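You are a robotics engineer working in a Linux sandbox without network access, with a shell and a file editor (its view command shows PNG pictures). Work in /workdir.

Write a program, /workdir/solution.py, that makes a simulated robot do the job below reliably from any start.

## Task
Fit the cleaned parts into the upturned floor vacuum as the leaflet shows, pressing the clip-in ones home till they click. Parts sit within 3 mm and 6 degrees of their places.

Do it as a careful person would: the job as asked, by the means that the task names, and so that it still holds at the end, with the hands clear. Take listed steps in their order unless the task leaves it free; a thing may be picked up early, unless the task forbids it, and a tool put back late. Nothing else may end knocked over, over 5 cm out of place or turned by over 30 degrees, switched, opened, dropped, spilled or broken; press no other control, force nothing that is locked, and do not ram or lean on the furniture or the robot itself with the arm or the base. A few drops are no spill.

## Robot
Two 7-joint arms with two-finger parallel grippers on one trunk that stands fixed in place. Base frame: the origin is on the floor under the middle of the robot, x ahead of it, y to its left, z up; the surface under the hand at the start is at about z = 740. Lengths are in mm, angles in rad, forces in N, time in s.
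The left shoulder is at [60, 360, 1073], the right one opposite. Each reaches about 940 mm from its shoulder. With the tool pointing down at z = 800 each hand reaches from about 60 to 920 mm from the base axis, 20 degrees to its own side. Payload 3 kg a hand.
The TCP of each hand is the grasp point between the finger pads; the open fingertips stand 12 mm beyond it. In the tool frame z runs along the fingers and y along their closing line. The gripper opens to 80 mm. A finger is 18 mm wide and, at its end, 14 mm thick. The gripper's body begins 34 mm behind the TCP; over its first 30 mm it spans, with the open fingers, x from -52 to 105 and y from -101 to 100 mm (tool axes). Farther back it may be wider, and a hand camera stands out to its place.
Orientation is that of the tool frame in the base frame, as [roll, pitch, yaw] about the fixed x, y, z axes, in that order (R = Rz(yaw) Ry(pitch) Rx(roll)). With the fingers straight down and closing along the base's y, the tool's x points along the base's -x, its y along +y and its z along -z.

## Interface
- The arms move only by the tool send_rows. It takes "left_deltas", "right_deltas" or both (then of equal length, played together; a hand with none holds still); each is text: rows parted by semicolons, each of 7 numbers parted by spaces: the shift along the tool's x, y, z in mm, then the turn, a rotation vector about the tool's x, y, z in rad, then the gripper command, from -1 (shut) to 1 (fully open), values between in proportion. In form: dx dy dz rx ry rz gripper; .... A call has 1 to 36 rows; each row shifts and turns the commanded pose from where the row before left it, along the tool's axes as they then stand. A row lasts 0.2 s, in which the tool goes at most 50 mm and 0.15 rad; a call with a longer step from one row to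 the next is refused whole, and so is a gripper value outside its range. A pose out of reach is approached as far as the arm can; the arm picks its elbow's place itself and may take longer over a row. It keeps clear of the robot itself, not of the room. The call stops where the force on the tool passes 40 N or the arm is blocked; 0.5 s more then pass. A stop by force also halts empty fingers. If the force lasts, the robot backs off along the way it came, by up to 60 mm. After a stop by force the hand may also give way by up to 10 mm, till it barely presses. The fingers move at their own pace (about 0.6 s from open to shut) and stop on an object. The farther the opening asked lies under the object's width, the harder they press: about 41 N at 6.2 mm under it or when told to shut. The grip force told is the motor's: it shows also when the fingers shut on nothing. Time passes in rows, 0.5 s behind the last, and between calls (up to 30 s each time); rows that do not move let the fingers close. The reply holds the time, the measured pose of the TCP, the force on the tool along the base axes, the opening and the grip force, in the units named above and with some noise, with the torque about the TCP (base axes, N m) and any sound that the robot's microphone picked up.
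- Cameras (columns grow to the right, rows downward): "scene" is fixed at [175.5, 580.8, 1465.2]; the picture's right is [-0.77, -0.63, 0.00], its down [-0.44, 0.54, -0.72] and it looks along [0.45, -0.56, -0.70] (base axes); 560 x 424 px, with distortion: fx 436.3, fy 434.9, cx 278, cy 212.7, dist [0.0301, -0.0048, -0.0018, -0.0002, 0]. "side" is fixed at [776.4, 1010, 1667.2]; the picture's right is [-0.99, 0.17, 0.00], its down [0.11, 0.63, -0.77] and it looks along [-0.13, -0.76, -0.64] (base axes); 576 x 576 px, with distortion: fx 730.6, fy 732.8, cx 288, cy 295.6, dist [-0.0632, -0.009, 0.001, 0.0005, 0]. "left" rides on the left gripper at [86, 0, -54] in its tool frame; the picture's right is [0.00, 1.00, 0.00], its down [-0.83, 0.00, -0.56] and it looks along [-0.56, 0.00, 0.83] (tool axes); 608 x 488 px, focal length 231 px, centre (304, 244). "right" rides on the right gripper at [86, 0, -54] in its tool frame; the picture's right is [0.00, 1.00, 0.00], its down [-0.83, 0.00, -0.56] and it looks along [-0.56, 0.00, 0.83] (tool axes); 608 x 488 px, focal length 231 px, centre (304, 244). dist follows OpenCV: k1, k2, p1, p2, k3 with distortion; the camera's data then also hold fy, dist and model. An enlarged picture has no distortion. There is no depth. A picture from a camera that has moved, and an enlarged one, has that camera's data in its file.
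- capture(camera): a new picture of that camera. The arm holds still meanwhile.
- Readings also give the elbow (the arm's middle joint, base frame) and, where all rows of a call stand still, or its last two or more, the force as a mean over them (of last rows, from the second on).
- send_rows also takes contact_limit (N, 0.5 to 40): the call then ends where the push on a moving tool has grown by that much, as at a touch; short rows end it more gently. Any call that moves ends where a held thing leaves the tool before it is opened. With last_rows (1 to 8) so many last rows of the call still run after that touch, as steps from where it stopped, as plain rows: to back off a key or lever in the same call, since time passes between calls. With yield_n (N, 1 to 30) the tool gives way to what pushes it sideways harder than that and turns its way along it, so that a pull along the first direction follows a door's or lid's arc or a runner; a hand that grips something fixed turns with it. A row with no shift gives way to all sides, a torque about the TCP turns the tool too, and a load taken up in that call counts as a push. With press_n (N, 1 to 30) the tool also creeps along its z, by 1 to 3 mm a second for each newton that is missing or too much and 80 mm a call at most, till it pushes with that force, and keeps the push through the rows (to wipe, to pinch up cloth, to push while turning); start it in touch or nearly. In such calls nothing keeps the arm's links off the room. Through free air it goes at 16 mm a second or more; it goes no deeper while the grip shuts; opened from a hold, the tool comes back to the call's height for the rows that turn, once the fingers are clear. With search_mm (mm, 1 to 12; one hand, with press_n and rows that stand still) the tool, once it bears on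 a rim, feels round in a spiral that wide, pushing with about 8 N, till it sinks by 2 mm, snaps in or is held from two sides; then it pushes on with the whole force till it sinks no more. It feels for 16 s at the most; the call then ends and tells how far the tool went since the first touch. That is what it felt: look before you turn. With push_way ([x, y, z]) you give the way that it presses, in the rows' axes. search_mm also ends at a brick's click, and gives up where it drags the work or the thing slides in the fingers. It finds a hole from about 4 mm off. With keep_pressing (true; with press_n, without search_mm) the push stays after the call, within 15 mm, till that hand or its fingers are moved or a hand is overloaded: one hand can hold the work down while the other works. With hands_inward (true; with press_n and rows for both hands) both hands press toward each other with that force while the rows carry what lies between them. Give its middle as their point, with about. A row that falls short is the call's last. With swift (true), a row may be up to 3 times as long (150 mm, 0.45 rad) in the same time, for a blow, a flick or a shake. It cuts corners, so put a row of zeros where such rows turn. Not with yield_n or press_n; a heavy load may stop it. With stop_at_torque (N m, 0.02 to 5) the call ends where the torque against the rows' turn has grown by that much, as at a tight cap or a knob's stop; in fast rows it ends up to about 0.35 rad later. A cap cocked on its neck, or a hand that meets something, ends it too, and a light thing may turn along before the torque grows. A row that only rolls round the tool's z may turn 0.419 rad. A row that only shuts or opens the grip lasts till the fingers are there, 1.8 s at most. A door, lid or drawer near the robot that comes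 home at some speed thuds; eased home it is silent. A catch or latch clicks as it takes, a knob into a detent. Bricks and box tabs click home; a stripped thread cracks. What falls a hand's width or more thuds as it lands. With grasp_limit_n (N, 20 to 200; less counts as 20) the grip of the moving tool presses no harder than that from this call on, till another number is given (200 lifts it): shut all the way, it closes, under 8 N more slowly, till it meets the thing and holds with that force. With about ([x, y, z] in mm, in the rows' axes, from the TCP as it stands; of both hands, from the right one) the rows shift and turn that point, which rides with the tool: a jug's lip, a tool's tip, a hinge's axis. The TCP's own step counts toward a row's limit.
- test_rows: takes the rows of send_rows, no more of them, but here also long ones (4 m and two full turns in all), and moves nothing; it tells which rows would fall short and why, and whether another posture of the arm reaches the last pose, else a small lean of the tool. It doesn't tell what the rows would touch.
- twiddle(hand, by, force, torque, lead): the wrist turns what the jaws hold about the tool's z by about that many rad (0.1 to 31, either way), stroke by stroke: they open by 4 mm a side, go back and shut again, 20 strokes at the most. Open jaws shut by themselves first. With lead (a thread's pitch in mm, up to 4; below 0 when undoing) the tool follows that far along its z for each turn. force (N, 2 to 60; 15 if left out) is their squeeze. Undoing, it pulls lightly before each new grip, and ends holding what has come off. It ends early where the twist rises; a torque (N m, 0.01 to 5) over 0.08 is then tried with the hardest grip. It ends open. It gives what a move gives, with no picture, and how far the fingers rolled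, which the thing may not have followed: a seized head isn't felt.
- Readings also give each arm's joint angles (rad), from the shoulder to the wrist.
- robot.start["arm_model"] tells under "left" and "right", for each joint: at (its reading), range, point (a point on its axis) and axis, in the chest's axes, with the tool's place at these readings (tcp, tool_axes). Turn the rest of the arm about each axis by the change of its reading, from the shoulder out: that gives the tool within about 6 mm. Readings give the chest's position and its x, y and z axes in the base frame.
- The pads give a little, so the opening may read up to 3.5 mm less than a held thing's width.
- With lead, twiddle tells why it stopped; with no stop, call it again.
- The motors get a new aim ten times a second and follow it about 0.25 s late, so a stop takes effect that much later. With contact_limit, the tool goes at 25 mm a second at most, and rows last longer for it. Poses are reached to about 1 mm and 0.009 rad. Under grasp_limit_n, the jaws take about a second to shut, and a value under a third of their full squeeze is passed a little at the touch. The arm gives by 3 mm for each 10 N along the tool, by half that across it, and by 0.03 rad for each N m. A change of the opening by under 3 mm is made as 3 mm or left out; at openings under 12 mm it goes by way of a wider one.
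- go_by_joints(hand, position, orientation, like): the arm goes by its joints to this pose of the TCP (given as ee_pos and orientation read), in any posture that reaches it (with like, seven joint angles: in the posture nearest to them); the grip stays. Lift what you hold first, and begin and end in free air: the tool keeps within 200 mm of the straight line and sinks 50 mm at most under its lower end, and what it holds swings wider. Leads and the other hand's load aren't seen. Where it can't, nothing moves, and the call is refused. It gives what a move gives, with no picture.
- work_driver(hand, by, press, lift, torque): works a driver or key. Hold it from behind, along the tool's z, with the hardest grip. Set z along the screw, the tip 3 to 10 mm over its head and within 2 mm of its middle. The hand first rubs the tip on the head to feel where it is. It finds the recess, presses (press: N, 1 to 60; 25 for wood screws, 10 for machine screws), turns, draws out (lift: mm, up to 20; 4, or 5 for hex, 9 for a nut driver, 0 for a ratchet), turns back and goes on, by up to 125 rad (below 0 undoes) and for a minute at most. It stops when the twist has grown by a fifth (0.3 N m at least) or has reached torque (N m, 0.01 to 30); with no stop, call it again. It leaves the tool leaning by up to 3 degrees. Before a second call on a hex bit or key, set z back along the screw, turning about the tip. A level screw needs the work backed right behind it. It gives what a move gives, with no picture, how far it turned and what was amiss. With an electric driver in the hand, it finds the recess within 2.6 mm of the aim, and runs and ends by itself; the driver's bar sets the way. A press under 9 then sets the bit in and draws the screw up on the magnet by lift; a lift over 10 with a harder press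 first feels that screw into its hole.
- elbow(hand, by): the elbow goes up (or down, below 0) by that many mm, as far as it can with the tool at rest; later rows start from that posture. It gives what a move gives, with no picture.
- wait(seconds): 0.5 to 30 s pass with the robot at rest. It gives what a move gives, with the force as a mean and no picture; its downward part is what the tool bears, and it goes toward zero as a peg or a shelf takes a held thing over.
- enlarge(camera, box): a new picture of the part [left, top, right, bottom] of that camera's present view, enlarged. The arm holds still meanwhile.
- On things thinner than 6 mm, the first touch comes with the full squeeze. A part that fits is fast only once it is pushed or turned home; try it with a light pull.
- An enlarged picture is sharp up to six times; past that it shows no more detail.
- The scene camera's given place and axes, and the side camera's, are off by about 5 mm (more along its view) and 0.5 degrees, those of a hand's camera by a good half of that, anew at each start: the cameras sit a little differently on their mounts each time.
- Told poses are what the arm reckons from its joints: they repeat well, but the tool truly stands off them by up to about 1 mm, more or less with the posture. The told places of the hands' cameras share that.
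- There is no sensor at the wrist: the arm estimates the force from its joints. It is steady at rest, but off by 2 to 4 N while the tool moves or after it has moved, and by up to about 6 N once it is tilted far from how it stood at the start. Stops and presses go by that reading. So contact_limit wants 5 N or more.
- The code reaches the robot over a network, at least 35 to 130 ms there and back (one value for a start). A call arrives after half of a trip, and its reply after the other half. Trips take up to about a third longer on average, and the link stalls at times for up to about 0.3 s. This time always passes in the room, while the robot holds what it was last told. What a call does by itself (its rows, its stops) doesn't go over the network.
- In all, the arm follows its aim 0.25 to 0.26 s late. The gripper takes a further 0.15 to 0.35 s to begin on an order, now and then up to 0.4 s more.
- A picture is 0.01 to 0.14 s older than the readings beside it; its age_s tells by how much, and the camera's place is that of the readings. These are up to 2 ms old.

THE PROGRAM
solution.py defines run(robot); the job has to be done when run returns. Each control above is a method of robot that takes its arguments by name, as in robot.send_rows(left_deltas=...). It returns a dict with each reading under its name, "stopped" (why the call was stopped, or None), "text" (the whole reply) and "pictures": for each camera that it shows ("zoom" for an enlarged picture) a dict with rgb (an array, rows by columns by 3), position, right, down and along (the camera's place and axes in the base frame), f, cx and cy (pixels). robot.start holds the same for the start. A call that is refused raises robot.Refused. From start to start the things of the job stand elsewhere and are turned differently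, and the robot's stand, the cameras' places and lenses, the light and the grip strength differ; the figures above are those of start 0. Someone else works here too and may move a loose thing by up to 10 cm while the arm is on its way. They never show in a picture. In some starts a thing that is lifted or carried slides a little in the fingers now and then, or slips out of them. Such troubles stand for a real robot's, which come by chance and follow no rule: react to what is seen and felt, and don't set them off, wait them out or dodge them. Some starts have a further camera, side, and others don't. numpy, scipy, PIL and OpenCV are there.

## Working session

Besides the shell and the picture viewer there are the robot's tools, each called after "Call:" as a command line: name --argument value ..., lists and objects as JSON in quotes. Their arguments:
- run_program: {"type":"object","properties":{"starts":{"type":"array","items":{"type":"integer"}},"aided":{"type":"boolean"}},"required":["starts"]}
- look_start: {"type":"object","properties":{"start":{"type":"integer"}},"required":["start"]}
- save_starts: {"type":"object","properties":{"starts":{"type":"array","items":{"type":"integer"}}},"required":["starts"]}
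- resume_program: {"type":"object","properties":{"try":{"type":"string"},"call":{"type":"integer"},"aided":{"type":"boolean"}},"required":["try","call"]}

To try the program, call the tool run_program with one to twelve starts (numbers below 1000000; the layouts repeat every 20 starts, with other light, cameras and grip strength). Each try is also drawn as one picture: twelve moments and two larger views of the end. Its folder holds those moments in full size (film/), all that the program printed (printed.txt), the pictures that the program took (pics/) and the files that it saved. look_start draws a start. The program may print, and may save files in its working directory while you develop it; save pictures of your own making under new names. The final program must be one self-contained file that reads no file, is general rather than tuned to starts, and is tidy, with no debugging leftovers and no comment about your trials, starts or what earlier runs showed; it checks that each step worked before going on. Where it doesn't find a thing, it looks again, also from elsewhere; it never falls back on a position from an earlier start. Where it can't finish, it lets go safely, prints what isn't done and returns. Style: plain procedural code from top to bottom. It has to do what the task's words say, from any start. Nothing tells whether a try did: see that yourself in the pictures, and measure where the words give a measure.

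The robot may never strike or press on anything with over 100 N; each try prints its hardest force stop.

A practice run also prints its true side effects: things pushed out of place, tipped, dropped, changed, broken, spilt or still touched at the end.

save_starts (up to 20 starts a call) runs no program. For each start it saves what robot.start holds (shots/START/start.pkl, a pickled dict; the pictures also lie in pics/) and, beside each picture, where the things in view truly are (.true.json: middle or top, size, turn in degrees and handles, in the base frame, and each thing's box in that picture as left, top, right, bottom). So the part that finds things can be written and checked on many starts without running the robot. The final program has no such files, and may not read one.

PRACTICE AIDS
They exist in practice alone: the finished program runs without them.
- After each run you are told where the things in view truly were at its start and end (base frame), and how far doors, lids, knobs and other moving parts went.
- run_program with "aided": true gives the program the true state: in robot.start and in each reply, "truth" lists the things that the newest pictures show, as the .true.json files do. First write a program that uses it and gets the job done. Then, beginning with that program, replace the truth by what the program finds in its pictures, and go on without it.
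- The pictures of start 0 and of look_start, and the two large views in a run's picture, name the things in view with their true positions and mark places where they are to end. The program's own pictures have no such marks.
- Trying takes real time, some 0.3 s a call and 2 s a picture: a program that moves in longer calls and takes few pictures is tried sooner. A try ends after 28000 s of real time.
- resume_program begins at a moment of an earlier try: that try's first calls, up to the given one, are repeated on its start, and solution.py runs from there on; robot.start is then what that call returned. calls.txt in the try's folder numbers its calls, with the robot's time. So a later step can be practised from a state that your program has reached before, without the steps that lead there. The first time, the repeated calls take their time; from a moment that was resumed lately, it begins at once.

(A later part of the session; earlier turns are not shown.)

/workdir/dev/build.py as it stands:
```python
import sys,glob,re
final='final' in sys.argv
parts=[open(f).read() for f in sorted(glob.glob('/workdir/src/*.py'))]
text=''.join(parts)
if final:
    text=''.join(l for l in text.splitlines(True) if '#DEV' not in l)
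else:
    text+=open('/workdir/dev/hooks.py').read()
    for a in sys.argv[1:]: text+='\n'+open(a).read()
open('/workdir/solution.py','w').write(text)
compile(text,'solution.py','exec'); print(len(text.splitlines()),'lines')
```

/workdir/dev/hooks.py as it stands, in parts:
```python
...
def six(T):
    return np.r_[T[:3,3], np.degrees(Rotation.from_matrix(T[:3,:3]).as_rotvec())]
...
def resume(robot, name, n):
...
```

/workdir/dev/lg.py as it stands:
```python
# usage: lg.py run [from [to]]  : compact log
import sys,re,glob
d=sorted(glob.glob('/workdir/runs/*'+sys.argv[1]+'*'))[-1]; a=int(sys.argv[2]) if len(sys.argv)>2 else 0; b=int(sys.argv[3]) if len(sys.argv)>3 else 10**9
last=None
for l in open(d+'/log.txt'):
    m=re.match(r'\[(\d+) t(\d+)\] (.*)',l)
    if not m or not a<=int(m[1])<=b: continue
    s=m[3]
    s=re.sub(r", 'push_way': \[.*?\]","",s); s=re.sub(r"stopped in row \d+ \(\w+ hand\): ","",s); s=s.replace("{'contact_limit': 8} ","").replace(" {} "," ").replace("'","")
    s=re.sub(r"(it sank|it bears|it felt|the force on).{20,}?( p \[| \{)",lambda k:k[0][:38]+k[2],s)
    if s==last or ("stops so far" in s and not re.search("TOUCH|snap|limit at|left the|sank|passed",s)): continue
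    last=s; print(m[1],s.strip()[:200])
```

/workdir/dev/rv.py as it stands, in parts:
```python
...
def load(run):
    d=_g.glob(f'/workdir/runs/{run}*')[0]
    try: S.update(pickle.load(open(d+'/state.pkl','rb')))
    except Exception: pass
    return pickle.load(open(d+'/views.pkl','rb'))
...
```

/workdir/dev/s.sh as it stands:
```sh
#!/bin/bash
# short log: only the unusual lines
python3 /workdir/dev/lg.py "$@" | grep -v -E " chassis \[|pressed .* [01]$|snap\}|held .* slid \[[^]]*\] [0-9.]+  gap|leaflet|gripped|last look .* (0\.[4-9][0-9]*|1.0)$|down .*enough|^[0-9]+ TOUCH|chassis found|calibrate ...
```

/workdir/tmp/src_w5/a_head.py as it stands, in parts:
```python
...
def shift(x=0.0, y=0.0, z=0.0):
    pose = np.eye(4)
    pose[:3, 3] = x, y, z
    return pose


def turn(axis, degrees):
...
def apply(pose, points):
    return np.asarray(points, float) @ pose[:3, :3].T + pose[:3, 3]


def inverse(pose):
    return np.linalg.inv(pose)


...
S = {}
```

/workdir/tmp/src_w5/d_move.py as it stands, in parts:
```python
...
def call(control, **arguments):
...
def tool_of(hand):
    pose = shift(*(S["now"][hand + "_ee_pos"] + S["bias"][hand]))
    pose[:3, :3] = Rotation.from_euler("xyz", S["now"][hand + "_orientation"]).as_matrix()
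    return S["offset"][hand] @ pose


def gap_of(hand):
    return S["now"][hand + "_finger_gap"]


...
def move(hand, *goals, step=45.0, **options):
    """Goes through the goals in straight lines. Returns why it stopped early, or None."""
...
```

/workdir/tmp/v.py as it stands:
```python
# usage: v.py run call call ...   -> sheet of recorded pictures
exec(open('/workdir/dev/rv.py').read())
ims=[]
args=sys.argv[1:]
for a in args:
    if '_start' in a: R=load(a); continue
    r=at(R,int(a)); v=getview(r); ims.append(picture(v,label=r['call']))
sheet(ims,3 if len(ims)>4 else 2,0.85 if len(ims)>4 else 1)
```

Call:
run_program --starts '[107,108,109,122,138,120]'

```text
start 107: the program ran to its end; ended at 1037 s after 748 calls; force stops 0; side effects: none; picture: runs/019_start107/film.png
truly, at the start (base frame, mm): floor vacuum chassis middle [470.0, -69.0, 773.0], turned 178.0 degrees; bristle roller middle [451.0, 203.0, 754.0], turned -77.0 degrees; rubber roller middle [365.0, 231.0, 754.0], turned 89.0 degrees; battery pack middle [569.0, -327.0, 750.0], turned -141.0 degrees; dust cup middle [424.0, -285.0, 762.0], turned -90.0 degrees; pleated filter middle [353.0, -289.0, 757.0], turned -68.0 degrees; brush guard middle [558.0, 245.0, 746.0], turned 82.0 degrees; wheel unit middle [818.0, 216.0, 755.0], turned -92.0 degrees; wheel unit middle [678.0, 123.0, 755.0], turned 153.0 degrees; battery cover middle [624.0, -436.0, 747.0], turned 81.0 degrees; ball caster middle [649.0, -285.0, 752.0], turned -79.0 degrees; corner brush middle [677.0, -200.0, 748.0], turned -10.0 degrees; corner brush middle [744.0, -398.0, 748.0], turned -15.0 degrees; dust cup lid middle [369.0, -420.0, 746.0], turned -42.0 degrees; red label bottle middle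 [579.0, -550.0, 800.0], turned -90.0 degrees; trigger head middle [477.0, -545.0, 772.0], turned 0.0 degrees
truly, at the end (base frame, mm): floor vacuum chassis middle [470.0, -69.0, 773.0], turned 178.0 degrees; bristle roller middle [470.0, -61.0, 785.0], turned 178.0 degrees; rubber roller middle [470.0, -93.0, 785.0], turned -2.0 degrees; battery pack middle [473.0, -5.0, 784.0], turned 178.0 degrees; dust cup middle [468.0, -154.0, 784.0], turned 178.0 degrees; pleated filter middle [433.0, -154.0, 783.0], turned -2.0 degrees; brush guard middle [470.0, -77.0, 801.0], turned 178.0 degrees; wheel unit middle [366.0, -73.0, 794.0], turned -2.0 degrees; wheel unit middle [574.0, -81.0, 794.0], turned 178.0 degrees; battery cover middle [473.0, -5.0, 802.0], turned 178.0 degrees; ball caster middle [475.0, 44.0, 803.0], turned 76.0 degrees; corner brush middle [396.0, 19.0, 806.0], turned 58.0 degrees; corner brush middle [547.0, 6.0, 806.0], turned 178.0 degrees; dust cup lid middle [468.0, -154.0, 809.0], turned 178.0 degrees; trigger head middle [477.0, -545.0, 772.0], turned 0.0 degrees; green label bottle middle [494.0, -630.0, 800.0], turned -90.0 degrees
All parts are fitted.
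calls 748 t 1036 real 821 surveys 1 {'=====': 19, 'felt': 2, 'SLID': 4, 'NOT HOME': 1, 'again': 2, 'out of reach': 7}

start 108: the program ran to its end; ended at 1318 s after 883 calls; force stops 1, the hardest at 44 N; side effects: none; picture: runs/019_start108/film.png
truly, at the start (base frame, mm): floor vacuum chassis middle [567.0, -51.0, 773.0], turned -95.0 degrees; bristle roller middle [410.0, 229.0, 754.0], turned -63.0 degrees; rubber roller middle [497.0, 185.0, 754.0], turned -93.0 degrees; battery pack middle [571.0, -287.0, 750.0], turned -91.0 degrees; dust cup middle [433.0, -287.0, 762.0], turned -84.0 degrees; pleated filter middle [403.0, -398.0, 757.0], turned 42.0 degrees; brush guard middle [573.0, 243.0, 746.0], turned -89.0 degrees; wheel unit middle [673.0, 235.0, 755.0], turned -13.0 degrees; wheel unit middle [813.0, 207.0, 755.0], turned 3.0 degrees; battery cover middle [601.0, -400.0, 747.0], turned -90.0 degrees; ball caster middle [346.0, -265.0, 752.0], turned 23.0 degrees; corner brush middle [672.0, -279.0, 748.0], turned -81.0 degrees; corner brush middle [694.0, -431.0, 748.0], turned -69.0 degrees; dust cup lid middle [512.0, -292.0, 746.0], turned -88.0 degrees; trigger head middle [477.0, -545.0, 772.0], turned 0.0 degrees; red label bottle middle [579.0, -550.0, 800.0], turned -90.0 degrees
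truly, at the end (base frame, mm): floor vacuum chassis middle [486.0, -69.0, 773.0], turned -98.0 degrees; bristle roller middle [479.0, -68.0, 785.0], turned -98.0 degrees; rubber roller middle [510.0, -73.0, 785.0], turned -98.0 degrees; battery pack middle [423.0, -61.0, 784.0], turned -98.0 degrees; dust cup middle [571.0, -81.0, 784.0], turned -98.0 degrees; pleated filter middle [565.0, -116.0, 783.0], turned 82.0 degrees; brush guard middle [494.0, -70.0, 801.0], turned -98.0 degrees; wheel unit middle [480.0, -173.0, 794.0], turned -98.0 degrees; wheel unit middle [509.0, 33.0, 794.0], turned 82.0 degrees; battery cover middle [423.0, -60.0, 802.0], turned 82.0 degrees; ball caster middle [374.0, -53.0, 803.0], turned 177.0 degrees; corner brush middle [405.0, -136.0, 806.0], turned 22.0 degrees; corner brush middle [419.0, 15.0, 806.0], turned -99.0 degrees; dust cup lid middle [571.0, -81.0, 809.0], turned -98.0 degrees; trigger head middle [477.0, -545.0, 772.0], turned 0.0 degrees; green label bottle middle [494.0, -630.0, 800.0], turned -90.0 degrees
All parts are fitted.
calls 883 t 1318 real 1057 surveys 2 {'=====': 27, 'felt': 1, 'SLID': 3, 'DRAG': 1, 'again': 1}

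start 109: the program ran to its end; ended at 1000 s after 678 calls; force stops 0; side effects: none; picture: runs/019_start109/film.png
truly, at the start (base frame, mm): floor vacuum chassis middle [502.0, 86.0, 773.0], turned -87.0 degrees; bristle roller middle [355.0, 443.0, 754.0], turned -27.0 degrees; rubber roller middle [299.0, 150.0, 754.0], turned 81.0 degrees; battery pack middle [618.0, -102.0, 750.0], turned -172.0 degrees; dust cup middle [374.0, -135.0, 762.0], turned -90.0 degrees; pleated filter middle [299.0, -231.0, 757.0], turned -18.0 degrees; brush guard middle [506.0, 345.0, 746.0], turned -83.0 degrees; wheel unit middle [689.0, 420.0, 755.0], turned -10.0 degrees; wheel unit middle [621.0, 296.0, 755.0], turned 149.0 degrees; battery cover middle [543.0, -261.0, 747.0], turned -83.0 degrees; ball caster middle [538.0, -138.0, 752.0], turned 106.0 degrees; corner brush middle [279.0, -56.0, 748.0], turned -151.0 degrees; corner brush middle [732.0, -206.0, 748.0], turned -162.0 degrees; dust cup lid middle [454.0, -140.0, 746.0], turned -90.0 degrees; red label bottle middle [529.0, -400.0, 800.0], turned -90.0 degrees; caster stand middle [449.0, -255.0, 749.0], turned -90.0 degrees
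truly, at the end (base frame, mm): floor vacuum chassis middle [502.0, 86.0, 773.0], turned -86.0 degrees; bristle roller middle [494.0, 85.0, 785.0], turned -86.0 degrees; rubber roller middle [526.0, 88.0, 785.0], turned 94.0 degrees; battery pack middle [438.0, 82.0, 784.0], turned -86.0 degrees; dust cup middle [587.0, 91.0, 784.0], turned -86.0 degrees; pleated filter middle [589.0, 56.0, 783.0], turned 93.0 degrees; brush guard middle [510.0, 86.0, 801.0], turned -87.0 degrees; wheel unit middle [516.0, -17.0, 794.0], turned -86.0 degrees; wheel unit middle [503.0, 190.0, 794.0], turned 94.0 degrees; battery cover middle [438.0, 82.0, 802.0], turned 94.0 degrees; ball caster middle [389.0, 79.0, 803.0], turned 159.0 degrees; corner brush middle [422.0, 3.0, 806.0], turned 153.0 degrees; corner brush middle [419.0, 155.0, 806.0], turned -90.0 degrees; dust cup lid middle [587.0, 91.0, 809.0], turned -86.0 degrees; green label bottle middle [444.0, -480.0, 800.0], turned -90.0 degrees; trigger head middle [427.0, -395.0, 772.0], turned 0.0 degrees
All parts are fitted.
calls 678 t 1000 real 798 surveys 1 {'=====': 19, 'felt': 2, 'again': 3}

start 122: the program ran to its end; ended at 788 s after 571 calls; force stops 1, the hardest at 40 N; side effects: none; picture: runs/019_start122/film.png
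truly, at the start (base frame, mm): floor vacuum chassis middle [555.0, 117.0, 773.0], turned -89.0 degrees; bristle roller middle [337.0, 111.0, 754.0], turned -101.0 degrees; rubber roller middle [407.0, 364.0, 754.0], turned -97.0 degrees; battery pack middle [459.0, -319.0, 751.0], turned -173.0 degrees; dust cup middle [424.0, -135.0, 762.0], turned -90.0 degrees; pleated filter middle [520.0, -193.0, 757.0], turned 104.0 degrees; brush guard middle [550.0, 362.0, 746.0], turned -108.0 degrees; wheel unit middle [655.0, 388.0, 770.0], turned -10.0 degrees; wheel unit middle [711.0, 476.0, 755.0], turned -122.0 degrees; battery cover middle [608.0, -242.0, 747.0], turned -43.0 degrees; ball caster middle [515.0, -117.0, 752.0], turned 88.0 degrees; corner brush middle [356.0, -27.0, 748.0], turned 96.0 degrees; corner brush middle [792.0, -187.0, 748.0], turned -119.0 degrees; dust cup lid middle [345.0, -186.0, 746.0], turned 95.0 degrees; red label bottle middle [579.0, -400.0, 800.0], turned -90.0 degrees; caster stand middle [499.0, -255.0, 749.0], turned -90.0 degrees
truly, at the end (base frame, mm): floor vacuum chassis middle [556.0, 117.0, 773.0], turned -89.0 degrees; bristle roller middle [548.0, 117.0, 785.0], turned -89.0 degrees; rubber roller middle [580.0, 117.0, 785.0], turned -89.0 degrees; battery pack middle [492.0, 115.0, 784.0], turned 91.0 degrees; dust cup middle [641.0, 118.0, 784.0], turned -89.0 degrees; pleated filter middle [641.0, 83.0, 783.0], turned -89.0 degrees; brush guard middle [564.0, 117.0, 801.0], turned 91.0 degrees; wheel unit middle [566.0, 13.0, 794.0], turned -89.0 degrees; wheel unit middle [562.0, 221.0, 794.0], turned 91.0 degrees; battery cover middle [492.0, 116.0, 802.0], turned -89.0 degrees; ball caster middle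 [443.0, 115.0, 803.0], turned -153.0 degrees; corner brush middle [472.0, 37.0, 806.0], turned 150.0 degrees; corner brush middle [477.0, 189.0, 806.0], turned -88.0 degrees; dust cup lid middle [641.0, 118.0, 809.0], turned -89.0 degrees; green label bottle middle [494.0, -480.0, 800.0], turned -90.0 degrees; trigger head middle [477.0, -395.0, 772.0], turned 0.0 degrees
All parts are fitted.
calls 571 t 788 real 648 surveys 1 {'=====': 15, 'felt': 1, 'SLID': 3, 'again': 1}

start 138: the program ran to its end; ended at 496 s after 323 calls; force stops 0; side effects: none; picture: runs/019_start138/film.png
truly, at the start (base frame, mm): floor vacuum chassis middle [589.0, 140.0, 773.0], turned -90.0 degrees; bristle roller middle [407.0, 374.0, 754.0], turned -94.0 degrees; rubber roller middle [494.0, 391.0, 754.0], turned -103.0 degrees; battery pack middle [627.0, -274.0, 751.0], turned 131.0 degrees; dust cup middle [408.0, -38.0, 762.0], turned -88.0 degrees; pleated filter middle [528.0, -138.0, 757.0], turned -27.0 degrees; brush guard middle [623.0, 385.0, 746.0], turned -95.0 degrees; wheel unit middle [737.0, 457.0, 755.0], turned 103.0 degrees; wheel unit middle [760.0, 156.0, 755.0], turned -2.0 degrees; battery cover middle [630.0, -167.0, 747.0], turned 5.0 degrees; ball caster middle [479.0, -44.0, 752.0], turned -175.0 degrees; corner brush middle [715.0, -73.0, 748.0], turned -79.0 degrees; corner brush middle [861.0, -170.0, 748.0], turned 138.0 degrees; dust cup lid middle [447.0, -218.0, 746.0], turned 97.0 degrees; red label bottle middle [629.0, -350.0, 800.0], turned -90.0 degrees; trigger head middle [527.0, -345.0, 772.0], turned 0.0 degrees
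truly, at the end (base frame, mm): floor vacuum chassis middle [587.0, 140.0, 773.0], turned -90.0 degrees; bristle roller middle [580.0, 140.0, 794.0], turned -90.0 degrees; rubber roller middle [612.0, 140.0, 785.0], turned -90.0 degrees; battery pack middle [523.0, 139.0, 784.0], turned 90.0 degrees; dust cup middle [408.0, -38.0, 762.0], turned -88.0 degrees; pleated filter middle [528.0, -138.0, 757.0], turned -27.0 degrees; brush guard middle [623.0, 385.0, 746.0], turned -95.0 degrees; wheel unit middle [737.0, 457.0, 755.0], turned 103.0 degrees; wheel unit middle [760.0, 156.0, 755.0], turned -2.0 degrees; battery cover middle [523.0, 140.0, 802.0], turned -90.0 degrees; ball caster middle [479.0, -44.0, 752.0], turned -175.0 degrees; corner brush middle [715.0, -73.0, 748.0], turned -79.0 degrees; corner brush middle [861.0, -170.0, 748.0], turned 138.0 degrees; dust cup lid middle [447.0, -218.0, 746.0], turned 97.0 degrees; green label bottle middle [544.0, -430.0, 800.0], turned -90.0 degrees
Not fitted: bristle roller, guard, cup, filter, lid, wheel, wheel, caster, brush, brush
calls 323 t 496 real 441 surveys 2 {'=====': 5, 'pick failed': 1, 'NO PLAN': 2, 'NOT HOME': 1, 'again': 3}

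start 120: the program ran to its end; ended at 1012 s after 680 calls; force stops 0; side effects: none; picture: runs/019_start120/film.png
truly, at the start (base frame, mm): floor vacuum chassis middle [650.0, -17.0, 773.0], turned -88.0 degrees; bristle roller middle [520.0, 329.0, 754.0], turned -116.0 degrees; rubber roller middle [448.0, -6.0, 754.0], turned -97.0 degrees; battery pack middle [667.0, -227.0, 750.0], turned -119.0 degrees; dust cup middle [553.0, -234.0, 762.0], turned 68.0 degrees; pleated filter middle [499.0, -426.0, 757.0], turned 80.0 degrees; brush guard middle [680.0, 235.0, 746.0], turned -80.0 degrees; wheel unit middle [511.0, 195.0, 755.0], turned -24.0 degrees; wheel unit middle [795.0, 328.0, 755.0], turned -30.0 degrees; battery cover middle [687.0, -348.0, 747.0], turned -75.0 degrees; ball caster middle [462.0, -351.0, 752.0], turned -58.0 degrees; corner brush middle [770.0, -225.0, 748.0], turned -66.0 degrees; corner brush middle [834.0, -359.0, 748.0], turned -94.0 degrees; dust cup lid middle [459.0, -182.0, 746.0], turned -94.0 degrees; trigger head middle [577.0, -495.0, 772.0], turned 0.0 degrees; caster stand middle [599.0, -355.0, 749.0], turned -90.0 degrees
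truly, at the end (base frame, mm): floor vacuum chassis middle [650.0, -19.0, 773.0], turned -89.0 degrees; bristle roller middle [642.0, -18.0, 785.0], turned 91.0 degrees; rubber roller middle [675.0, -18.0, 785.0], turned -89.0 degrees; battery pack middle [586.0, -19.0, 784.0], turned -89.0 degrees; dust cup middle [735.0, -17.0, 784.0], turned -89.0 degrees; pleated filter middle [736.0, -53.0, 783.0], turned -90.0 degrees; brush guard middle [658.0, -19.0, 801.0], turned -89.0 degrees; wheel unit middle [657.0, 85.0, 794.0], turned -89.0 degrees; wheel unit middle [660.0, -123.0, 794.0], turned 91.0 degrees; battery cover middle [586.0, -20.0, 802.0], turned 91.0 degrees; ball caster middle [537.0, -20.0, 803.0], turned 152.0 degrees; corner brush middle [574.0, -110.0, 806.0], turned -89.0 degrees; corner brush middle [578.0, 66.0, 806.0], turned 30.0 degrees; dust cup lid middle [735.0, -17.0, 809.0], turned -89.0 degrees; green label bottle middle [594.0, -580.0, 800.0], turned -90.0 degrees; trigger head middle [577.0, -495.0, 772.0], turned 0.0 degrees
All parts are fitted.
calls 680 t 1012 real 788 surveys 2 {'=====': 17, 'pick failed': 1, 'felt': 2, 'NO PLAN': 1, 'again': 1}
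```

```bash
cd /workdir && W=200 bash dev/s.sh 019_start138 | grep -v test_rows; echo; python3 dev/lg.py 019_start138 170 260 | grep -v test_rows
```

```text
72 survey [588.2,138.6,797.1,0,0,-90.0] filter:0.84@527,-139 cover:0.81@630,-168 wheel:0.74@744,426 lid:0.69@447,-220 rubber roller:0.67@493,389 bristle roller:0.66@406,373 cup:0.60@407,-39 battery:0.
74 ===== battery right [0,-1.8,24.9,11.8,11.8,-89.4] [524.2,138.5,772.6] True 9.94
107 ===== cover right [0,0,17.8,0,0,180.0] [523.8,138.6,794.6] True 0.18
142 ===== rubber roller left [1.8,0,23.4,0,15,0.0] [612.6,138.5,769.6] True 5.7
150 pick failed 35.7
164 again rubber roller 4 [(0.83, False), (0.66, True), (0.65, True)] at [524, 462, 753] tilt 0
166 ===== rubber roller left [0,0,21.5,0,0,180.0] [612.6,138.5,769.6] True 6.12
187 outward [1.2,-0.4,18.4] [-2.9, -1.0, -0.1]
207 ===== bristle roller right [-1.8,0,23.4,0,-15,0.0] [580,138.7,770.1] True 6.14
229 outward [0.2,0.4,19.7] [0.0, -0.7, 0.6]
252 NOT HOME bristle roller
266 again bristle roller 4 [(0.45, True), (0.45, True), (0.45, True)] at [579, 139, 793] tilt 23
266 NO PLAN bristle roller
321 again bristle roller 4 [(0.45, True), (0.45, True), (0.42, True)] at [579, 139, 793] tilt 21
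321 survey [586.2,137.7,797,0,0,-90.0] filter:0.77@527,-140 wheel:0.70@744,426 lid:0.66@447,-221 caster:0.55@497,-46 cup:0.55@408,-40 wheel:0.37@728,154 guard:0.37@622,383 brush:0.31@713,-67 brush:0.8
321 NO PLAN bristle roller
323 real seconds 441.05

170 last look rubber roller [-0.2,-0.1,0.0] 0.03 0.84
177 gripped rubber roller 24.1 [0.1,0.1,-0.2,0.3,-0.2,-0.2] pushed [-0.3,-0.4] 0.91
181 held rubber roller still [0,0,0.0] 0.59 slid [-0.1,0,0.3,0.0] 0.59  gap 24.1
182 chassis [-0.2,-0.1,0.5,0.1,-0.1,0.0] 0.96
186 down rubber roller short 18.46 [0.8,0.1,18.7] enough 21.46
187 outward [1.2,-0.4,18.4] [-2.9, -1.0, -0.1]
195 pressed rubber roller [0.4,-0.5,0.1] [-1.2, 0.8, 11.2] 0
202 pressed rubber roller [0,-0.2,0.4] [-5.4, 0.2, 10.9] 0
207 ===== bristle roller right [-1.8,0,23.4,0,-15,0.0] [580,138.7,770.1] True 6.14
211 last look bristle roller [0.4,-0.4,0] 0.0 0.56
218 gripped bristle roller 24.1 [0.2,0.2,0.4,0.1,0.1,0.3] pushed [-1.1,0.0] 0.4
222 held bristle roller still [0,0,0.0] 0.76 slid [-0.2,0,0,1.4] 0.76  gap 24.1
223 chassis [-0.1,0.1,-2,-0.2,0.1,0] 0.97
228 down bristle roller short 20.0 [0.6,0.5,20.0] enough 22
229 TOUCH p [581.2,138.7,810.5] F [0,-0.7,0.6] gap 24.1
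229 outward [0.2,0.4,19.7] [0.0, -0.7, 0.6]
236 TOUCH p [580.6,71.2,822.9] F [0.2,1.3,0.1] gap 0.0
237 pressed bristle roller [0.6,0.6,15.0] [-3.5, -1.6, 9.6] 0
243 TOUCH p [580.8,209.3,822.7] F [-0.6,0.1,1.3] gap 0.0
244 pressed bristle roller [0.4,0.3,15.0] [-2.7, -3.2, 10.0] 0
250 TOUCH p [580.7,70.7,822.8] F [0,0.1,0.4] gap 0.0
251 pressed bristle roller [0.8,0.1,14.9] [-1.9, -0.3, 10.0] 0
252 NOT HOME bristle roller
```

```bash
cd /workdir && W=180 bash dev/s.sh 019_start108 | grep -v test_rows
```

```text
66 survey [568.2,-51.8,797.8,0,0,-95.1] wheel:0.86@645,241 cup:0.80@434,-288 cover:0.80@602,-400 filter:0.74@405,-398 wheel:0.69@785,205 bristle roller:0.69@411,229 lid:0.67@513,-2
68 ===== cup left [0,0,44,0,0,0.0] [370,-152,739.8] False 0.05
82 the force on the tool passed its limit p [364.3,-162.5,824.6] F [-1.3,-0.4,1.0] gap 49.9
91 ===== cup left [-1.8,0,45.9,0,-15,0.0] [370,-148,739.8] False 1.13
95 last look cup [-1.8,-6.4,0.0] 1.0 0.04
109 again cup 4 [(0.77, False), (0.56, True), (0.46, True)] at [434, -313, 762] tilt 0
111 ===== cover right [0,-1.8,19.7,11.8,11.8,-89.4] [676,-360,739.8] False 4.5
132 ===== cover right [-1.8,0,19.7,-23.5,0,178.5] [368,76,739.8] False 1.0
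153 ===== brush right [-3.2,5.6,15.5,0,0,120.0] [670,-360,739.8] False 0.14
174 ===== brush right [-3.2,5.6,15.5,0,0,120.0] [666,-246,739.8] False 0.15
195 ===== cup right [1.8,0,45.9,0,15,0.0] [588,-398,739.8] False 2.2
217 ===== cup right [0,0,44,0,0,0.0] [690,-338,739.8] False 0.7
238 ===== battery right [9.4,-5.3,30.5,3.9,14.7,-29.3] [595.1,-306.8,739.8] False -8.52 DRAG
247 dragged [23,-19.3,0.0] [24.7,-18,5.4] None
250 ===== battery right [15.8,0,24.9,0,15,0.0] [504.5,-46.1,773.3] True 5.73
265 held battery still [0,0,0] 0.73 slid [-5.2,0,1.4,3.3] 0.93 SLID gap 29.4
269 held battery still [0,-0.1,0.1] 0.69 slid [4.3,-0.1,-0.9,-2.5] 1.0 SLID gap 29.4
311 survey [487.5,-69.8,798,0,0,-98.0] cover:0.86@369,76 wheel:0.83@645,241 cup:0.72@691,-337 battery:0.72@595,-305 bristle roller:0.70@411,228 filter:0.69@405,-398 rubber roller:0
315 ===== battery right [14,0,23,0,0,0.0] [424.1,-60.8,773.5] True 6.91
345 ===== cover right [1.8,0,19.7,0,15,0.0] [424.1,-60.5,794.8] True 1.01
381 ===== rubber roller left [-1.8,0,23.4,-23.5,0,178.5] [511.5,-73.1,771.0] True 7.39
404 outward [1.1,-0.3,17.7] [-3.8, 2.1, 2.9]
424 ===== bristle roller right [0,0,21.5,0,0,0.0] [479,-68.7,770.7] True 4.94
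447 outward [-1.2,0,19.1] [0.5, 0.0, -0.7]
465 ===== guard right [0,36,16,0,0,0.0] [495.4,-70.4,794.8] True 1.82
505 ===== cup right [13.6,0,42,0,0,-90.0] [571.5,-81.3,762.2] True 4.35
539 ===== filter right [0,-1.8,38.9,11.8,-11.8,89.4] [566.2,-117,764.9] True 4.95
572 ===== lid right [-1.8,0,19.7,-23.5,0,178.5] [570.8,-81.3,801.4] True 2.2
596 {press_n: 9, search_mm: 4}  {the right tool went since the first touch: [0.4, 1.7, -0.1]} p [571.4,-77.3,824.4] F [0.1,-1.8,5.6] gap 49.0
596 felt lid [0.9,2.2,3.9]
624 ===== wheel left [-8,0,24,0,-57,0.0] [601.8,228.8,754.8] False 23.12
645 ===== wheel left [-8,0,24,-85.9,0,158.2] [630,142,739.8] False 12.6
668 ===== wheel left [0,0,50,0,0,-90.0] [480.5,-173.5,763.9] True 1.23
702 ===== wheel left [-9,0,30.3,69.3,-69.3,-69.3] [608.8,127.8,754.8] False 25.69
723 ===== wheel left [-8,0,24,-85.9,0,158.2] [518,216,739.8] False 12.59
738 held wheel still [-0.1,0,-0.1] 0.73 slid [-0.3,0,-0.2,0.7] 0.99 SLID gap 76.0
746 ===== wheel right [0,0,50,0,0,-90.0] [509.6,32.4,764.0] True 1.72
750 last look wheel [-0.5,0.7,0] 0.21 0.29
782 ===== caster right [-5.5,0,26,0,-57,0.0] [375.6,-54,785.9] True 5.19
814 ===== brush right [6.5,0,15.5,0,0,0.0] [421.7,22.5,798.2] True 0.27
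850 ===== brush right [-2.3,4.1,17.4,7.9,13.6,-59.6] [399,-139.8,798.3] True 1.01
883 real seconds 1057.35
```

```bash
cd /workdir && export OMP_NUM_THREADS=1 && python3 tmp/v.py 019_start138 211 218 222 223 256 262; grep -h -B1 "outward" runs/019_*/log.txt | cut -c1-170 | grep -v "^--"
```

```text
[153 t223] down rubber roller short 18.31 [-0.3,-0.4,18.5] enough 21.31
[154 t224] outward [0.1,-1.3,18.4] [0.7, 4.0, -1.9]
[202 t282] down bristle roller short 15.18 [0.1,0.1,15.0] enough 18.18
[203 t283] outward [0.5,0.4,15.0] [0.3, -4.6, 1.9]
[252 t356] down bristle roller short 13.08 [0.1,-0.1,13.3] enough 16.08
[253 t357] outward [-0.1,1.1,13.0] [-1.6, -1.9, -0.4]
[403 t606] down rubber roller short 18.36 [0.2,0.2,17.5] enough 21.36
[404 t607] outward [1.1,-0.3,17.7] [-3.8, 2.1, 2.9]
[446 t664] down bristle roller short 19.66 [-0.6,-0.1,19.3] enough 22
[447 t665] outward [-1.2,0,19.1] [0.5, 0.0, -0.7]
[160 t236] down rubber roller short 7.81 [0.3,-0.2,7.9] enough 10.81
[161 t238] outward [1.1,-0.1,7.8] [-1.4, 0.3, 0.5]
[201 t291] down bristle roller short 19.36 [0.4,-0.2,18.9] enough 22
[202 t292] outward [-1.2,0.6,18.9] [2.3, -1.2, 0.6]
[231 t334] down rubber roller short 9.19 [0.1,-0.4,9.0] enough 12.19
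[232 t335] outward [1.4,0.1,9.2] [-3.3, 0.4, -0.7]
[269 t388] down bristle roller short 19.07 [-0.2,0,18.3] enough 22
[270 t388] outward [-1,0.8,18.5] [0.7, -1.0, -1.8]
[150 t215]     {'contact_limit': 8} stopped in row 2 (right hand): the force on the tool passed its limit at 40 N (the readings are from after the stop) {} p [580.5,114.6
[150 t215] outward [1.3,-0.3,18.9] [-0.3, -0.7, 1.7]
[199 t270] down bristle roller short 9.33 [-0.9,0,9.0] enough 12.33
[200 t271] outward [-1.4,0.3,9.1] [1.9, 0.5, -0.2]
[186 t276] down rubber roller short 18.46 [0.8,0.1,18.7] enough 21.46
[187 t277] outward [1.2,-0.4,18.4] [-2.9, -1.0, -0.1]
[229 t333]     {'contact_limit': 8} stopped in row 2 (right hand): TOUCH {} p [581.2,138.7,810.5] F [0,-0.7,0.6] gap 24.1
[229 t333] outward [0.2,0.4,19.7] [0.0, -0.7, 0.6]
```

View /workdir/tmp/a.png

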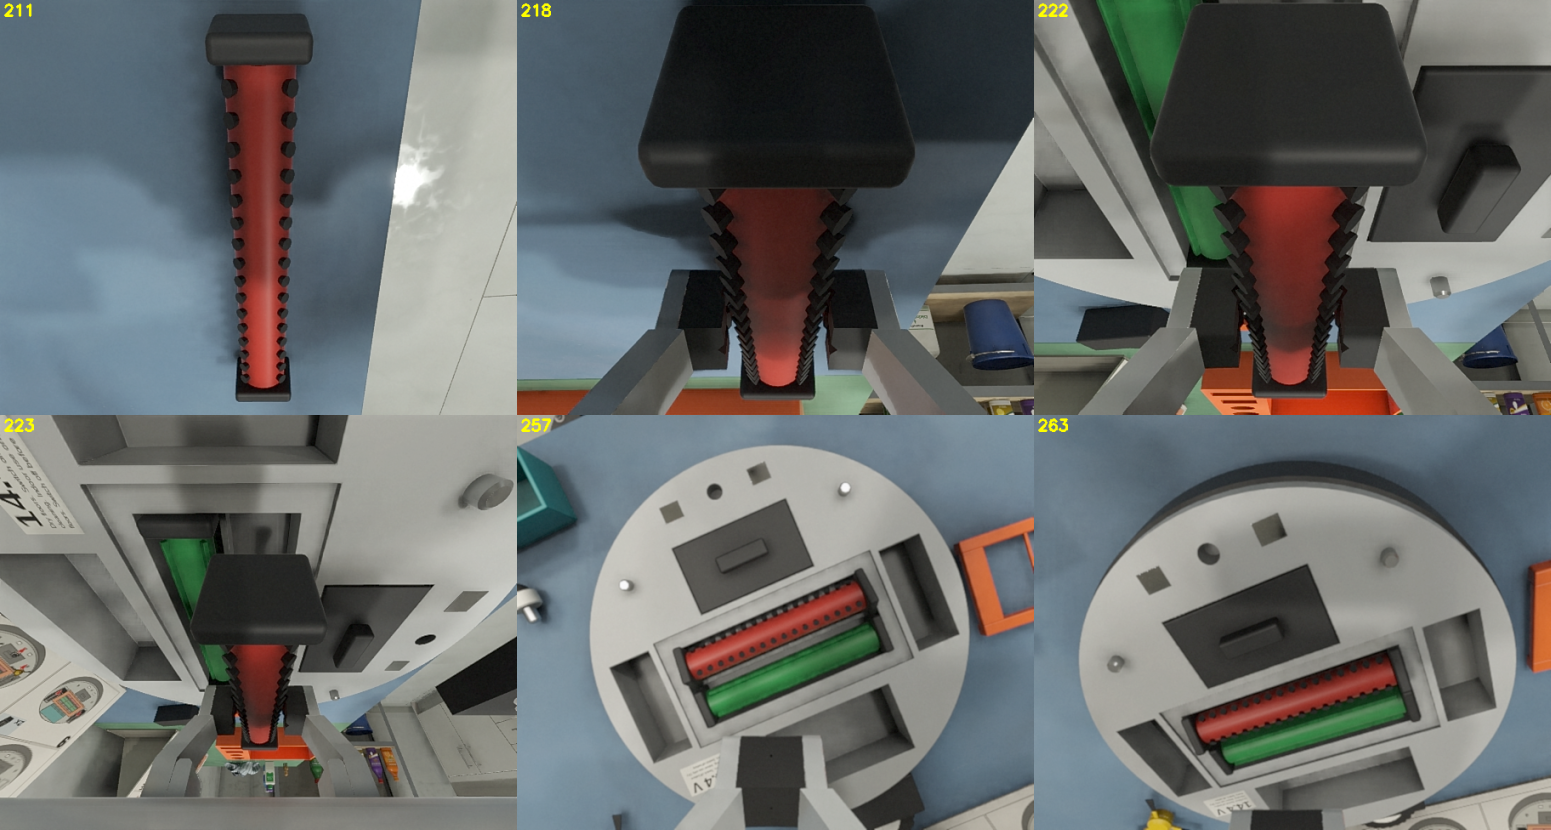

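```bash
cd /workdir && export OMP_NUM_THREADS=1 && python3 dev/lg.py 019_start107 125 270 | grep -v test_rows | cut -c1-170; python3 dev/lg.py 019_start122 120 170 | grep -v test_rows | cut -c1-170; ls runs/005_start0; python3 -c "
import pickle;d=pickle.load(open('runs/005_start0/shots.pkl','rb'));print(list(d.keys()))"
```

```text
128 {press_n: 10}  {heard: snap} p [472.8,-4.9,821.3] F [-1.2,-1,9.7] gap 0.0
128 pressed cover [0.4,0.2,1.0] [-1.2, -1.0, 9.7] 1
131 ===== rubber roller right [0,0,21.5,0,0,0.0] [469.3,-92.7,770.9] True 4.51
135 last look rubber roller [-0.4,0.1,0.0] 0.08 0.91
142 gripped rubber roller 24.1 [-0.3,0.1,-0.3,-0.1,0.1,-0.1] pushed [0,0] 0.96
146 held rubber roller still [0,0,0.0] 0.88 slid [0,0,0,0.1] 0.88  gap 24.1
147 chassis [0,-0.2,-0.2,-0.1,0,0.0] 0.98
153 down rubber roller short 18.31 [-0.3,-0.4,18.5] enough 21.31
154 outward [0.1,-1.3,18.4] [0.7, 4.0, -1.9]
162 pressed rubber roller [0.5,0.5,1.0] [-1.1, -1.4, 9.8] 0
169 pressed rubber roller [0.4,0.2,0.7] [-2.2, -1.7, 10.2] 0
172 ===== bristle roller right [0,0,21.5,0,0,0.0] [470.6,-60.1,770.7] True 4.45
176 last look bristle roller [0.1,-0.1,0.0] 0.02 0.62
183 gripped bristle roller 24.1 [0,-0.6,-0.9,-0.3,-0.1,0.0] pushed [0,0.0] 0.7
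187 held bristle roller still [0.1,0.1,0.0] 0.42 slid [1,0.1,2.4,2.4] 0.62 SLID gap 23.8
188 chassis [-0.6,0.5,0.1,0.1,-0.1,0.0] 0.96
191 TOUCH p [470.4,-61.5,815.6] F [0.4,-0.7,1.0] gap 23.8
191 down bristle roller short 16.63 [0.7,0,20.4] enough 19.63
195 held bristle roller still [0,0,0] 0.26 slid [0.6,0.1,2,3.7] 0.45 SLID gap 23.8
196 chassis [0,-0.2,-0.1,0,-0.1,0] 0.97
202 down bristle roller short 15.18 [0.1,0.1,15.0] enough 18.18
203 outward [0.5,0.4,15.0] [0.3, -4.6, 1.9]
211 pressed bristle roller [0.5,-0.2,1.2] [-0.3, -1.1, 10.3] 0
217 TOUCH p [401.2,-58,833.1] F [0.5,-1.6,0.2] gap 0.0
218 pressed bristle roller [0.1,0.2,22.5] [-0.8, -4.0, 8.6] 0
219 NOT HOME bristle roller
231 again bristle roller 4 [(0.55, True), (0.55, True), (0.54, True)] at [471, -61, 795] tilt 9
233 ===== bristle roller right [69.5,0,28,0,0,0.0] [471.1,-60.5,770.7] True 8.81
237 last look bristle roller [0.2,0.3,0.0] 0.11 0.37
244 gripped bristle roller 27.2 [0,-0.3,0,0.1,0,0.2] pushed [0.5,0.1] 0.51
248 held bristle roller still [0,0,0] 0.9 slid [0.4,0,-0.1,-1.2] 0.88  gap 27.2
249 chassis [0.6,-0.6,0,-0.1,0.1,0] 0.99
252 down bristle roller short 13.08 [0.1,-0.1,13.3] enough 16.08
253 outward [-0.1,1.1,13.0] [-1.6, -1.9, -0.4]
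261 pressed bristle roller [-0.4,0.1,1.0] [-0.9, -2.2, 9.4] 0
268 pressed bristle roller [0.6,-0.3,1.3] [-2.2, -2.9, 11.4] 0
127 pressed cover [0.7,0,0.8] [-2.7, -3.3, 11.8] 1
130 ===== rubber roller right [-1.8,0,23.4,0,-15,0.0] [578.7,116.4,770.6] True 5.03
134 last look rubber roller [-0.9,-0.3,0.0] 0.1 0.77
141 gripped rubber roller 24.5 [0.4,0.4,0.7,-0.4,-0.1,-0.2] pushed [0.4,0.1] 0.97
145 held rubber roller still [0,0,0.0] 0.5 slid [0.1,0,0,0] 0.49  gap 24.1
146 chassis [0.3,0.1,0.2,-0.1,0,0.1] 0.91
149 down rubber roller short 19.57 [0.6,-0.2,19.8] enough 22
150 the force on the tool passed its limit p [580.5,114.6,812.0] F [-0.3,-0.7,1.7] gap 24.5
150 outward [1.3,-0.3,18.9] [-0.3, -0.7, 1.7]
158 pressed rubber roller [-0.2,-0.3,0.7] [-4.1, -2.2, 11.1] 0
165 pressed rubber roller [0.9,-0.1,0.7] [-2.1, -1.4, 9.9] 0
168 ===== bristle roller right [69.5,0,32,0,0,0.0] [546.3,115.5,770.8] True 11.18
battery0.png
battery1.png
battery2.png
bristle0.png
bristle1.png
bristle2.png
brush0.png
brush1.png
brush2.png
calls.txt
caster0.png
caster1.png
caster2.png
ch_ob0.png
ch_ob1.png
ch_ob2.png
ch_top.png
ch_top0.png
ch_top1.png
ch_top2.png
ch_top3.png
cover0.png
cover1.png
cover2.png
cup0.png
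cup1.png
cup2.png
film
film.png
filter0.png
filter1.png
filter2.png
guard0.png
guard1.png
guard2.png
lid0.png
lid1.png
lid2.png
pics
printed.txt
rubber0.png
rubber1.png
rubber2.png
shots.pkl
solution.py
stand0.png
stand1.png
stand2.png
wheelA0.png
wheelA1.png
wheelA2.png
['ch_top', 'ch_top0', 'ch_top1', 'ch_top2', 'ch_top3', 'ch_ob0', 'ch_ob1', 'ch_ob2', 'bristle0', 'bristle1', 'bristle2', 'guard0', 'guard1', 'guard2', 'wheelA0', 'wheelA1', 'wheelA2', 'rubber0', 'rubber1', 'rubber2', 'battery0', 'battery1', 'battery2', 'cup0', 'cup1', 'cup2', 'filter0', 'filter1', 'filter2', 'cover0', 'cover1', 'cover2', 'caster0', 'caster1', 'caster2', 'brush0', 'brush1', 'brush2', 'lid0', 'lid1', 'lid2', 'stand0', 'stand1', 'stand2']
```

```bash
cd /workdir && sed -n 222,234p runs/019_start138/calls.txt | cut -c1-330; cat dev/x1.py
```

```text
222 326.1 s enlarge
223 326.3 s capture
224 327.5 s send_rows
225 328.7 s send_rows
226 329.6 s send_rows
227 330.6 s send_rows
228 331.6 s send_rows
229 332.9 s send_rows
230 334.5 s send_rows
231 335.6 s send_rows
232 337.2 s send_rows
233 337.3 s test_rows
234 339.3 s send_rows
def _run(robot):
    resume(robot,'012_start58',127)
    h='right'; t0=tool_of(h)
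    def F(): return np.array(S['now'].get(h+'_mean force',S['now'][h+'_ft_force']))
    call("send_rows", **deltas(h, [np.zeros(6)] * 8), press_n=20); note('20',F(),tool_of(h)[:3,3]-t0[:3,3]); f=np.array(S['now'][h+'_ft_force'])
    call('wait',seconds=1); note('after',F(),tool_of(h)[:3,3]-t0[:3,3])
    for k in (0.3,0.5,0.8):
        move(h,raised(t0,8)); move(h,t0,contact_limit=8)
        way=unit(np.r_[k*f[:2]/f[2],-1]); w=inverse(tool_of(h))[:3,:3]@way
        call("send_rows", **deltas(h, [np.zeros(6)] * 10), press_n=30,push_way=[float(x) for x in w]); note(k,np.array(S['now'][h+'_ft_force']),tool_of(h)[:3,3]-t0[:3,3])
    way=unit(np.r_[0.5*f[:2]/f[2],-1])
    for step,depth in ((3,24),(8,24),(16,16),(20,20)):
        move(h,raised(t0,8)); move(h,t0,contact_limit=8)
        move(h,shift(*(way*(depth-0.01)))@tool_of(h),step=step); note('push',step,np.array(S['now'][h+'_ft_force']),tool_of(h)[:3,3]-t0[:3,3])
    move(h,raised(t0,60))
```

```bash
cd /workdir && cat > dev/x2.py <<'E'
def _run(robot):
    resume(robot,'019_start138',228)
    h='right'
    def state(tag):
        r=call('capture',camera=h); T={t['name']:t for t in r['truth']}
        c=T['floor vacuum chassis']; C=shift(*c['centre'])@turn('z',c['yaw'])@shift(z=25); b=T['bristle roller']
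        print(tag,'roller',apply(inverse(C),b['centre']).round(2),'yaw',round(b['yaw']-c['yaw'],2),'tilt',b['tilt'],'tool',apply(inverse(C),tool_of(h)[:3,3]).round(2),'F',S['now'][h+'_ft_force'],'gap',gap_of(h))
    state('start'); out=-S['chassis'][:3,1]; t0=tool_of(h)
    r=call('capture',camera=h); print([t for t in r['truth'] if 'roller' in t['name'] or 'chassis' in t['name']]); print(six(S['chassis']))
    for d in (0.5,1,1.5,2,2.5,3,4,2,0,-1,-2,-3,-4,-5,-6,0):
        st=move(h,shift(*(d*out))@t0); call('wait',seconds=0.5); state(f'{d} {st}')
E
python3 dev/build.py dev/x2.py
```

```text
1722 lines
```

Call:
resume_program --try "019_start138" --call 228 --aided true

```text
start 138: the program ran to its end; ended at 365 s after 50 calls; force stops 0; side effects: fv bristle is still touched; picture: runs/020_start138/film.png
truly, at the start (base frame, mm): floor vacuum chassis middle [589.0, 140.0, 773.0], turned -90.0 degrees; bristle roller middle [407.0, 374.0, 754.0], turned -94.0 degrees; rubber roller middle [494.0, 391.0, 754.0], turned -103.0 degrees; battery pack middle [627.0, -274.0, 751.0], turned 131.0 degrees; dust cup middle [408.0, -38.0, 762.0], turned -88.0 degrees; pleated filter middle [528.0, -138.0, 757.0], turned -27.0 degrees; brush guard middle [623.0, 385.0, 746.0], turned -95.0 degrees; wheel unit middle [737.0, 457.0, 755.0], turned 103.0 degrees; wheel unit middle [760.0, 156.0, 755.0], turned -2.0 degrees; battery cover middle [630.0, -167.0, 747.0], turned 5.0 degrees; ball caster middle [479.0, -44.0, 752.0], turned -175.0 degrees; corner brush middle [715.0, -73.0, 748.0], turned -79.0 degrees; corner brush middle [861.0, -170.0, 748.0], turned 138.0 degrees; dust cup lid middle [447.0, -218.0, 746.0], turned 97.0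 degrees; red label bottle middle [629.0, -350.0, 800.0], turned -90.0 degrees; trigger head middle [527.0, -345.0, 772.0], turned 0.0 degrees
truly, at the end (base frame, mm): floor vacuum chassis middle [590.0, 141.0, 773.0], turned -90.0 degrees; bristle roller middle [586.0, 140.0, 804.0], turned -90.0 degrees; rubber roller middle [615.0, 141.0, 785.0], turned -90.0 degrees; battery pack middle [527.0, 141.0, 784.0], turned 90.0 degrees; dust cup middle [408.0, -38.0, 762.0], turned -88.0 degrees; pleated filter middle [528.0, -138.0, 757.0], turned -27.0 degrees; brush guard middle [623.0, 385.0, 746.0], turned -95.0 degrees; wheel unit middle [737.0, 457.0, 755.0], turned 103.0 degrees; wheel unit middle [760.0, 156.0, 755.0], turned -2.0 degrees; battery cover middle [526.0, 141.0, 802.0], turned -90.0 degrees; ball caster middle [479.0, -44.0, 752.0], turned -175.0 degrees; corner brush middle [715.0, -73.0, 748.0], turned -79.0 degrees; corner brush middle [861.0, -170.0, 748.0], turned 138.0 degrees; dust cup lid middle [447.0, -218.0, 746.0], turned 97.0 degrees; leaflet middle [893.0, 140.0, 873.0], turned -90.0 degrees; caster stand middle [549.0, -205.0, 749.0], turned -90.0 degrees
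start roller [-1. -6.  5.] yaw 0.0 tilt 0 tool [ 3.   -7.31 13.35] F [-0.5, -1.0, 0.4] gap 24.1
[{'name': 'floor vacuum chassis', 'centre': [589.0, 140.0, 773.0], 'size': [270.0, 270.0, 66.0], 'yaw': -90.0, 'tilt': 0, 'foot_top_z': [740.0, 806.0]}, {'name': 'bristle roller', 'centre': [583.0, 141.0, 803.0], 'size': [146.0, 28.0, 28.0], 'yaw': -90.0, 'tilt': 0, 'foot_top_z': [789.0, 817.0]}, {'name': 'rubber roller', 'centre': [613.0, 140.0, 785.0], 'size': [146.0, 28.0, 28.0], 'yaw': -90.0, 'tilt': 0, 'foot_top_z': [771.0, 799.0]}]
[ 5.88204944e+02  1.38733916e+02  7.97141959e+02 -7.96405209e-03
 -1.11024412e-01 -8.99866214e+01]
0.5 None roller [ 0. -7.  4.] yaw 0.0 tilt 0 tool [ 2.9  -7.91 12.95] F [0.1, -0.6, -0.4] gap 24.1
1 None roller [ 0. -7.  4.] yaw 0.0 tilt 0 tool [ 2.9  -7.81 12.95] F [0.2, -0.6, -0.5] gap 24.1
1.5 None roller [ 0. -7.  5.] yaw 0.0 tilt 0 tool [ 3.   -7.91 13.15] F [3.7, -0.3, -2.1] gap 24.1
2 None roller [ 0. -7.  5.] yaw 0.0 tilt 0 tool [ 3.   -8.01 13.25] F [7.3, 0.5, -3.0] gap 24.1
2.5 None roller [ 1. -9.  6.] yaw 0.0 tilt 0 tool [ 3.9  -9.31 14.25] F [3.6, -0.6, -0.8] gap 24.1
3 None roller [ 0. -9.  5.] yaw 0.0 tilt 0 tool [ 3.   -9.41 13.35] F [1.5, -3.2, -0.5] gap 24.1
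4 None roller [ 0. -9.  5.] yaw 0.0 tilt 0 tool [ 3.   -9.51 13.35] F [1.3, -3.2, -0.3] gap 24.1
2 None roller [ 0. -7.  5.] yaw 0.0 tilt 0 tool [ 3.   -7.61 13.45] F [-0.8, -4.8, 0.1] gap 24.1
0 None roller [ 0. -4.  4.] yaw 0.0 tilt 0 tool [ 3.4  -5.11 12.95] F [-1.0, -5.2, -0.1] gap 24.1
-1 None roller [ 0. -4.  5.] yaw 0.0 tilt 0 tool [ 3.3  -4.91 13.25] F [-0.4, -5.3, -0.7] gap 24.1
-2 None roller [-1. -3.  5.] yaw 0.0 tilt 0 tool [ 2.8  -3.61 12.95] F [-3.5, -7.0, 0.3] gap 24.1
-3 None roller [-1. -3.  4.] yaw 0.0 tilt 0 tool [ 2.8  -3.61 12.95] F [-3.9, -6.0, -0.8] gap 24.1
-4 None roller [-1. -3.  5.] yaw 0.0 tilt 0 tool [ 2.2  -3.91 13.25] F [-8.0, -8.3, 0.4] gap 24.1
-5 None roller [-1. -3.  5.] yaw 0.0 tilt 1 tool [ 2.5  -3.51 13.35] F [-9.2, -4.0, -1.1] gap 24.1
-6 None roller [-1. -3.  5.] yaw 0.0 tilt 0 tool [ 2.4  -3.61 13.55] F [-10.4, -2.2, -1.3] gap 24.1
0 None roller [ 1. -4.  6.] yaw 0.0 tilt 1 tool [ 4.   -4.51 14.75] F [0.5, 3.6, 0.0] gap 24.1
calls 278 t 365 real 196 surveys 2 {}
```

```bash
cd /workdir && export OMP_NUM_THREADS=1 && python3 dev/lg.py 019_start108 66 112 | cut -c1-190; python3 tmp/v.py 019_start108 72 79 86 95 100 242
```

```text
66 calibrated left 10 [0.3,-1.4,0.5,-0.1,0,0,1.5,2.1,-5.7,-0.1,-0.2,0.3] 0.94 [566.8,-51.9,798.3,0,0,-95.1]
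66 leaflet 749.53 -283.32 134.7 -0.5
66 survey [568.2,-51.8,797.8,0,0,-95.1] wheel:0.86@645,241 cup:0.80@434,-288 cover:0.80@602,-400 filter:0.74@405,-398 wheel:0.69@785,205 bristle roller:0.69@411,229 lid:0.67@513,-292 rubber 
68 ===== cup left [0,0,44,0,0,0.0] [370,-152,739.8] False 0.05
72 last look cup [-0.2,0.2,0.0] 0.09 0.84
79 gripped cup 49.3 [0,-0.1,-0.3,0.2,0.2,0.1] pushed [0.6,-0.3] 0.95
82 the force on the tool passed its limit p [364.3,-162.5,824.6] F [-1.3,-0.4,1.0] gap 49.9
85 held cup still [0,0,0.0] 0.01 slid [0.3,0,4,11.7] 0.03  gap 49.9
87 down cup short 0.0 [-0.1,-0.5,-0.6] enough 10
91 ===== cup left [-1.8,0,45.9,0,-15,0.0] [370,-148,739.8] False 1.13
95 last look cup [-1.8,-6.4,0.0] 1.0 0.04
109 again cup 4 [(0.77, False), (0.56, True), (0.46, True)] at [434, -313, 762] tilt 0
111 ===== cover right [0,-1.8,19.7,11.8,11.8,-89.4] [676,-360,739.8] False 4.5
```

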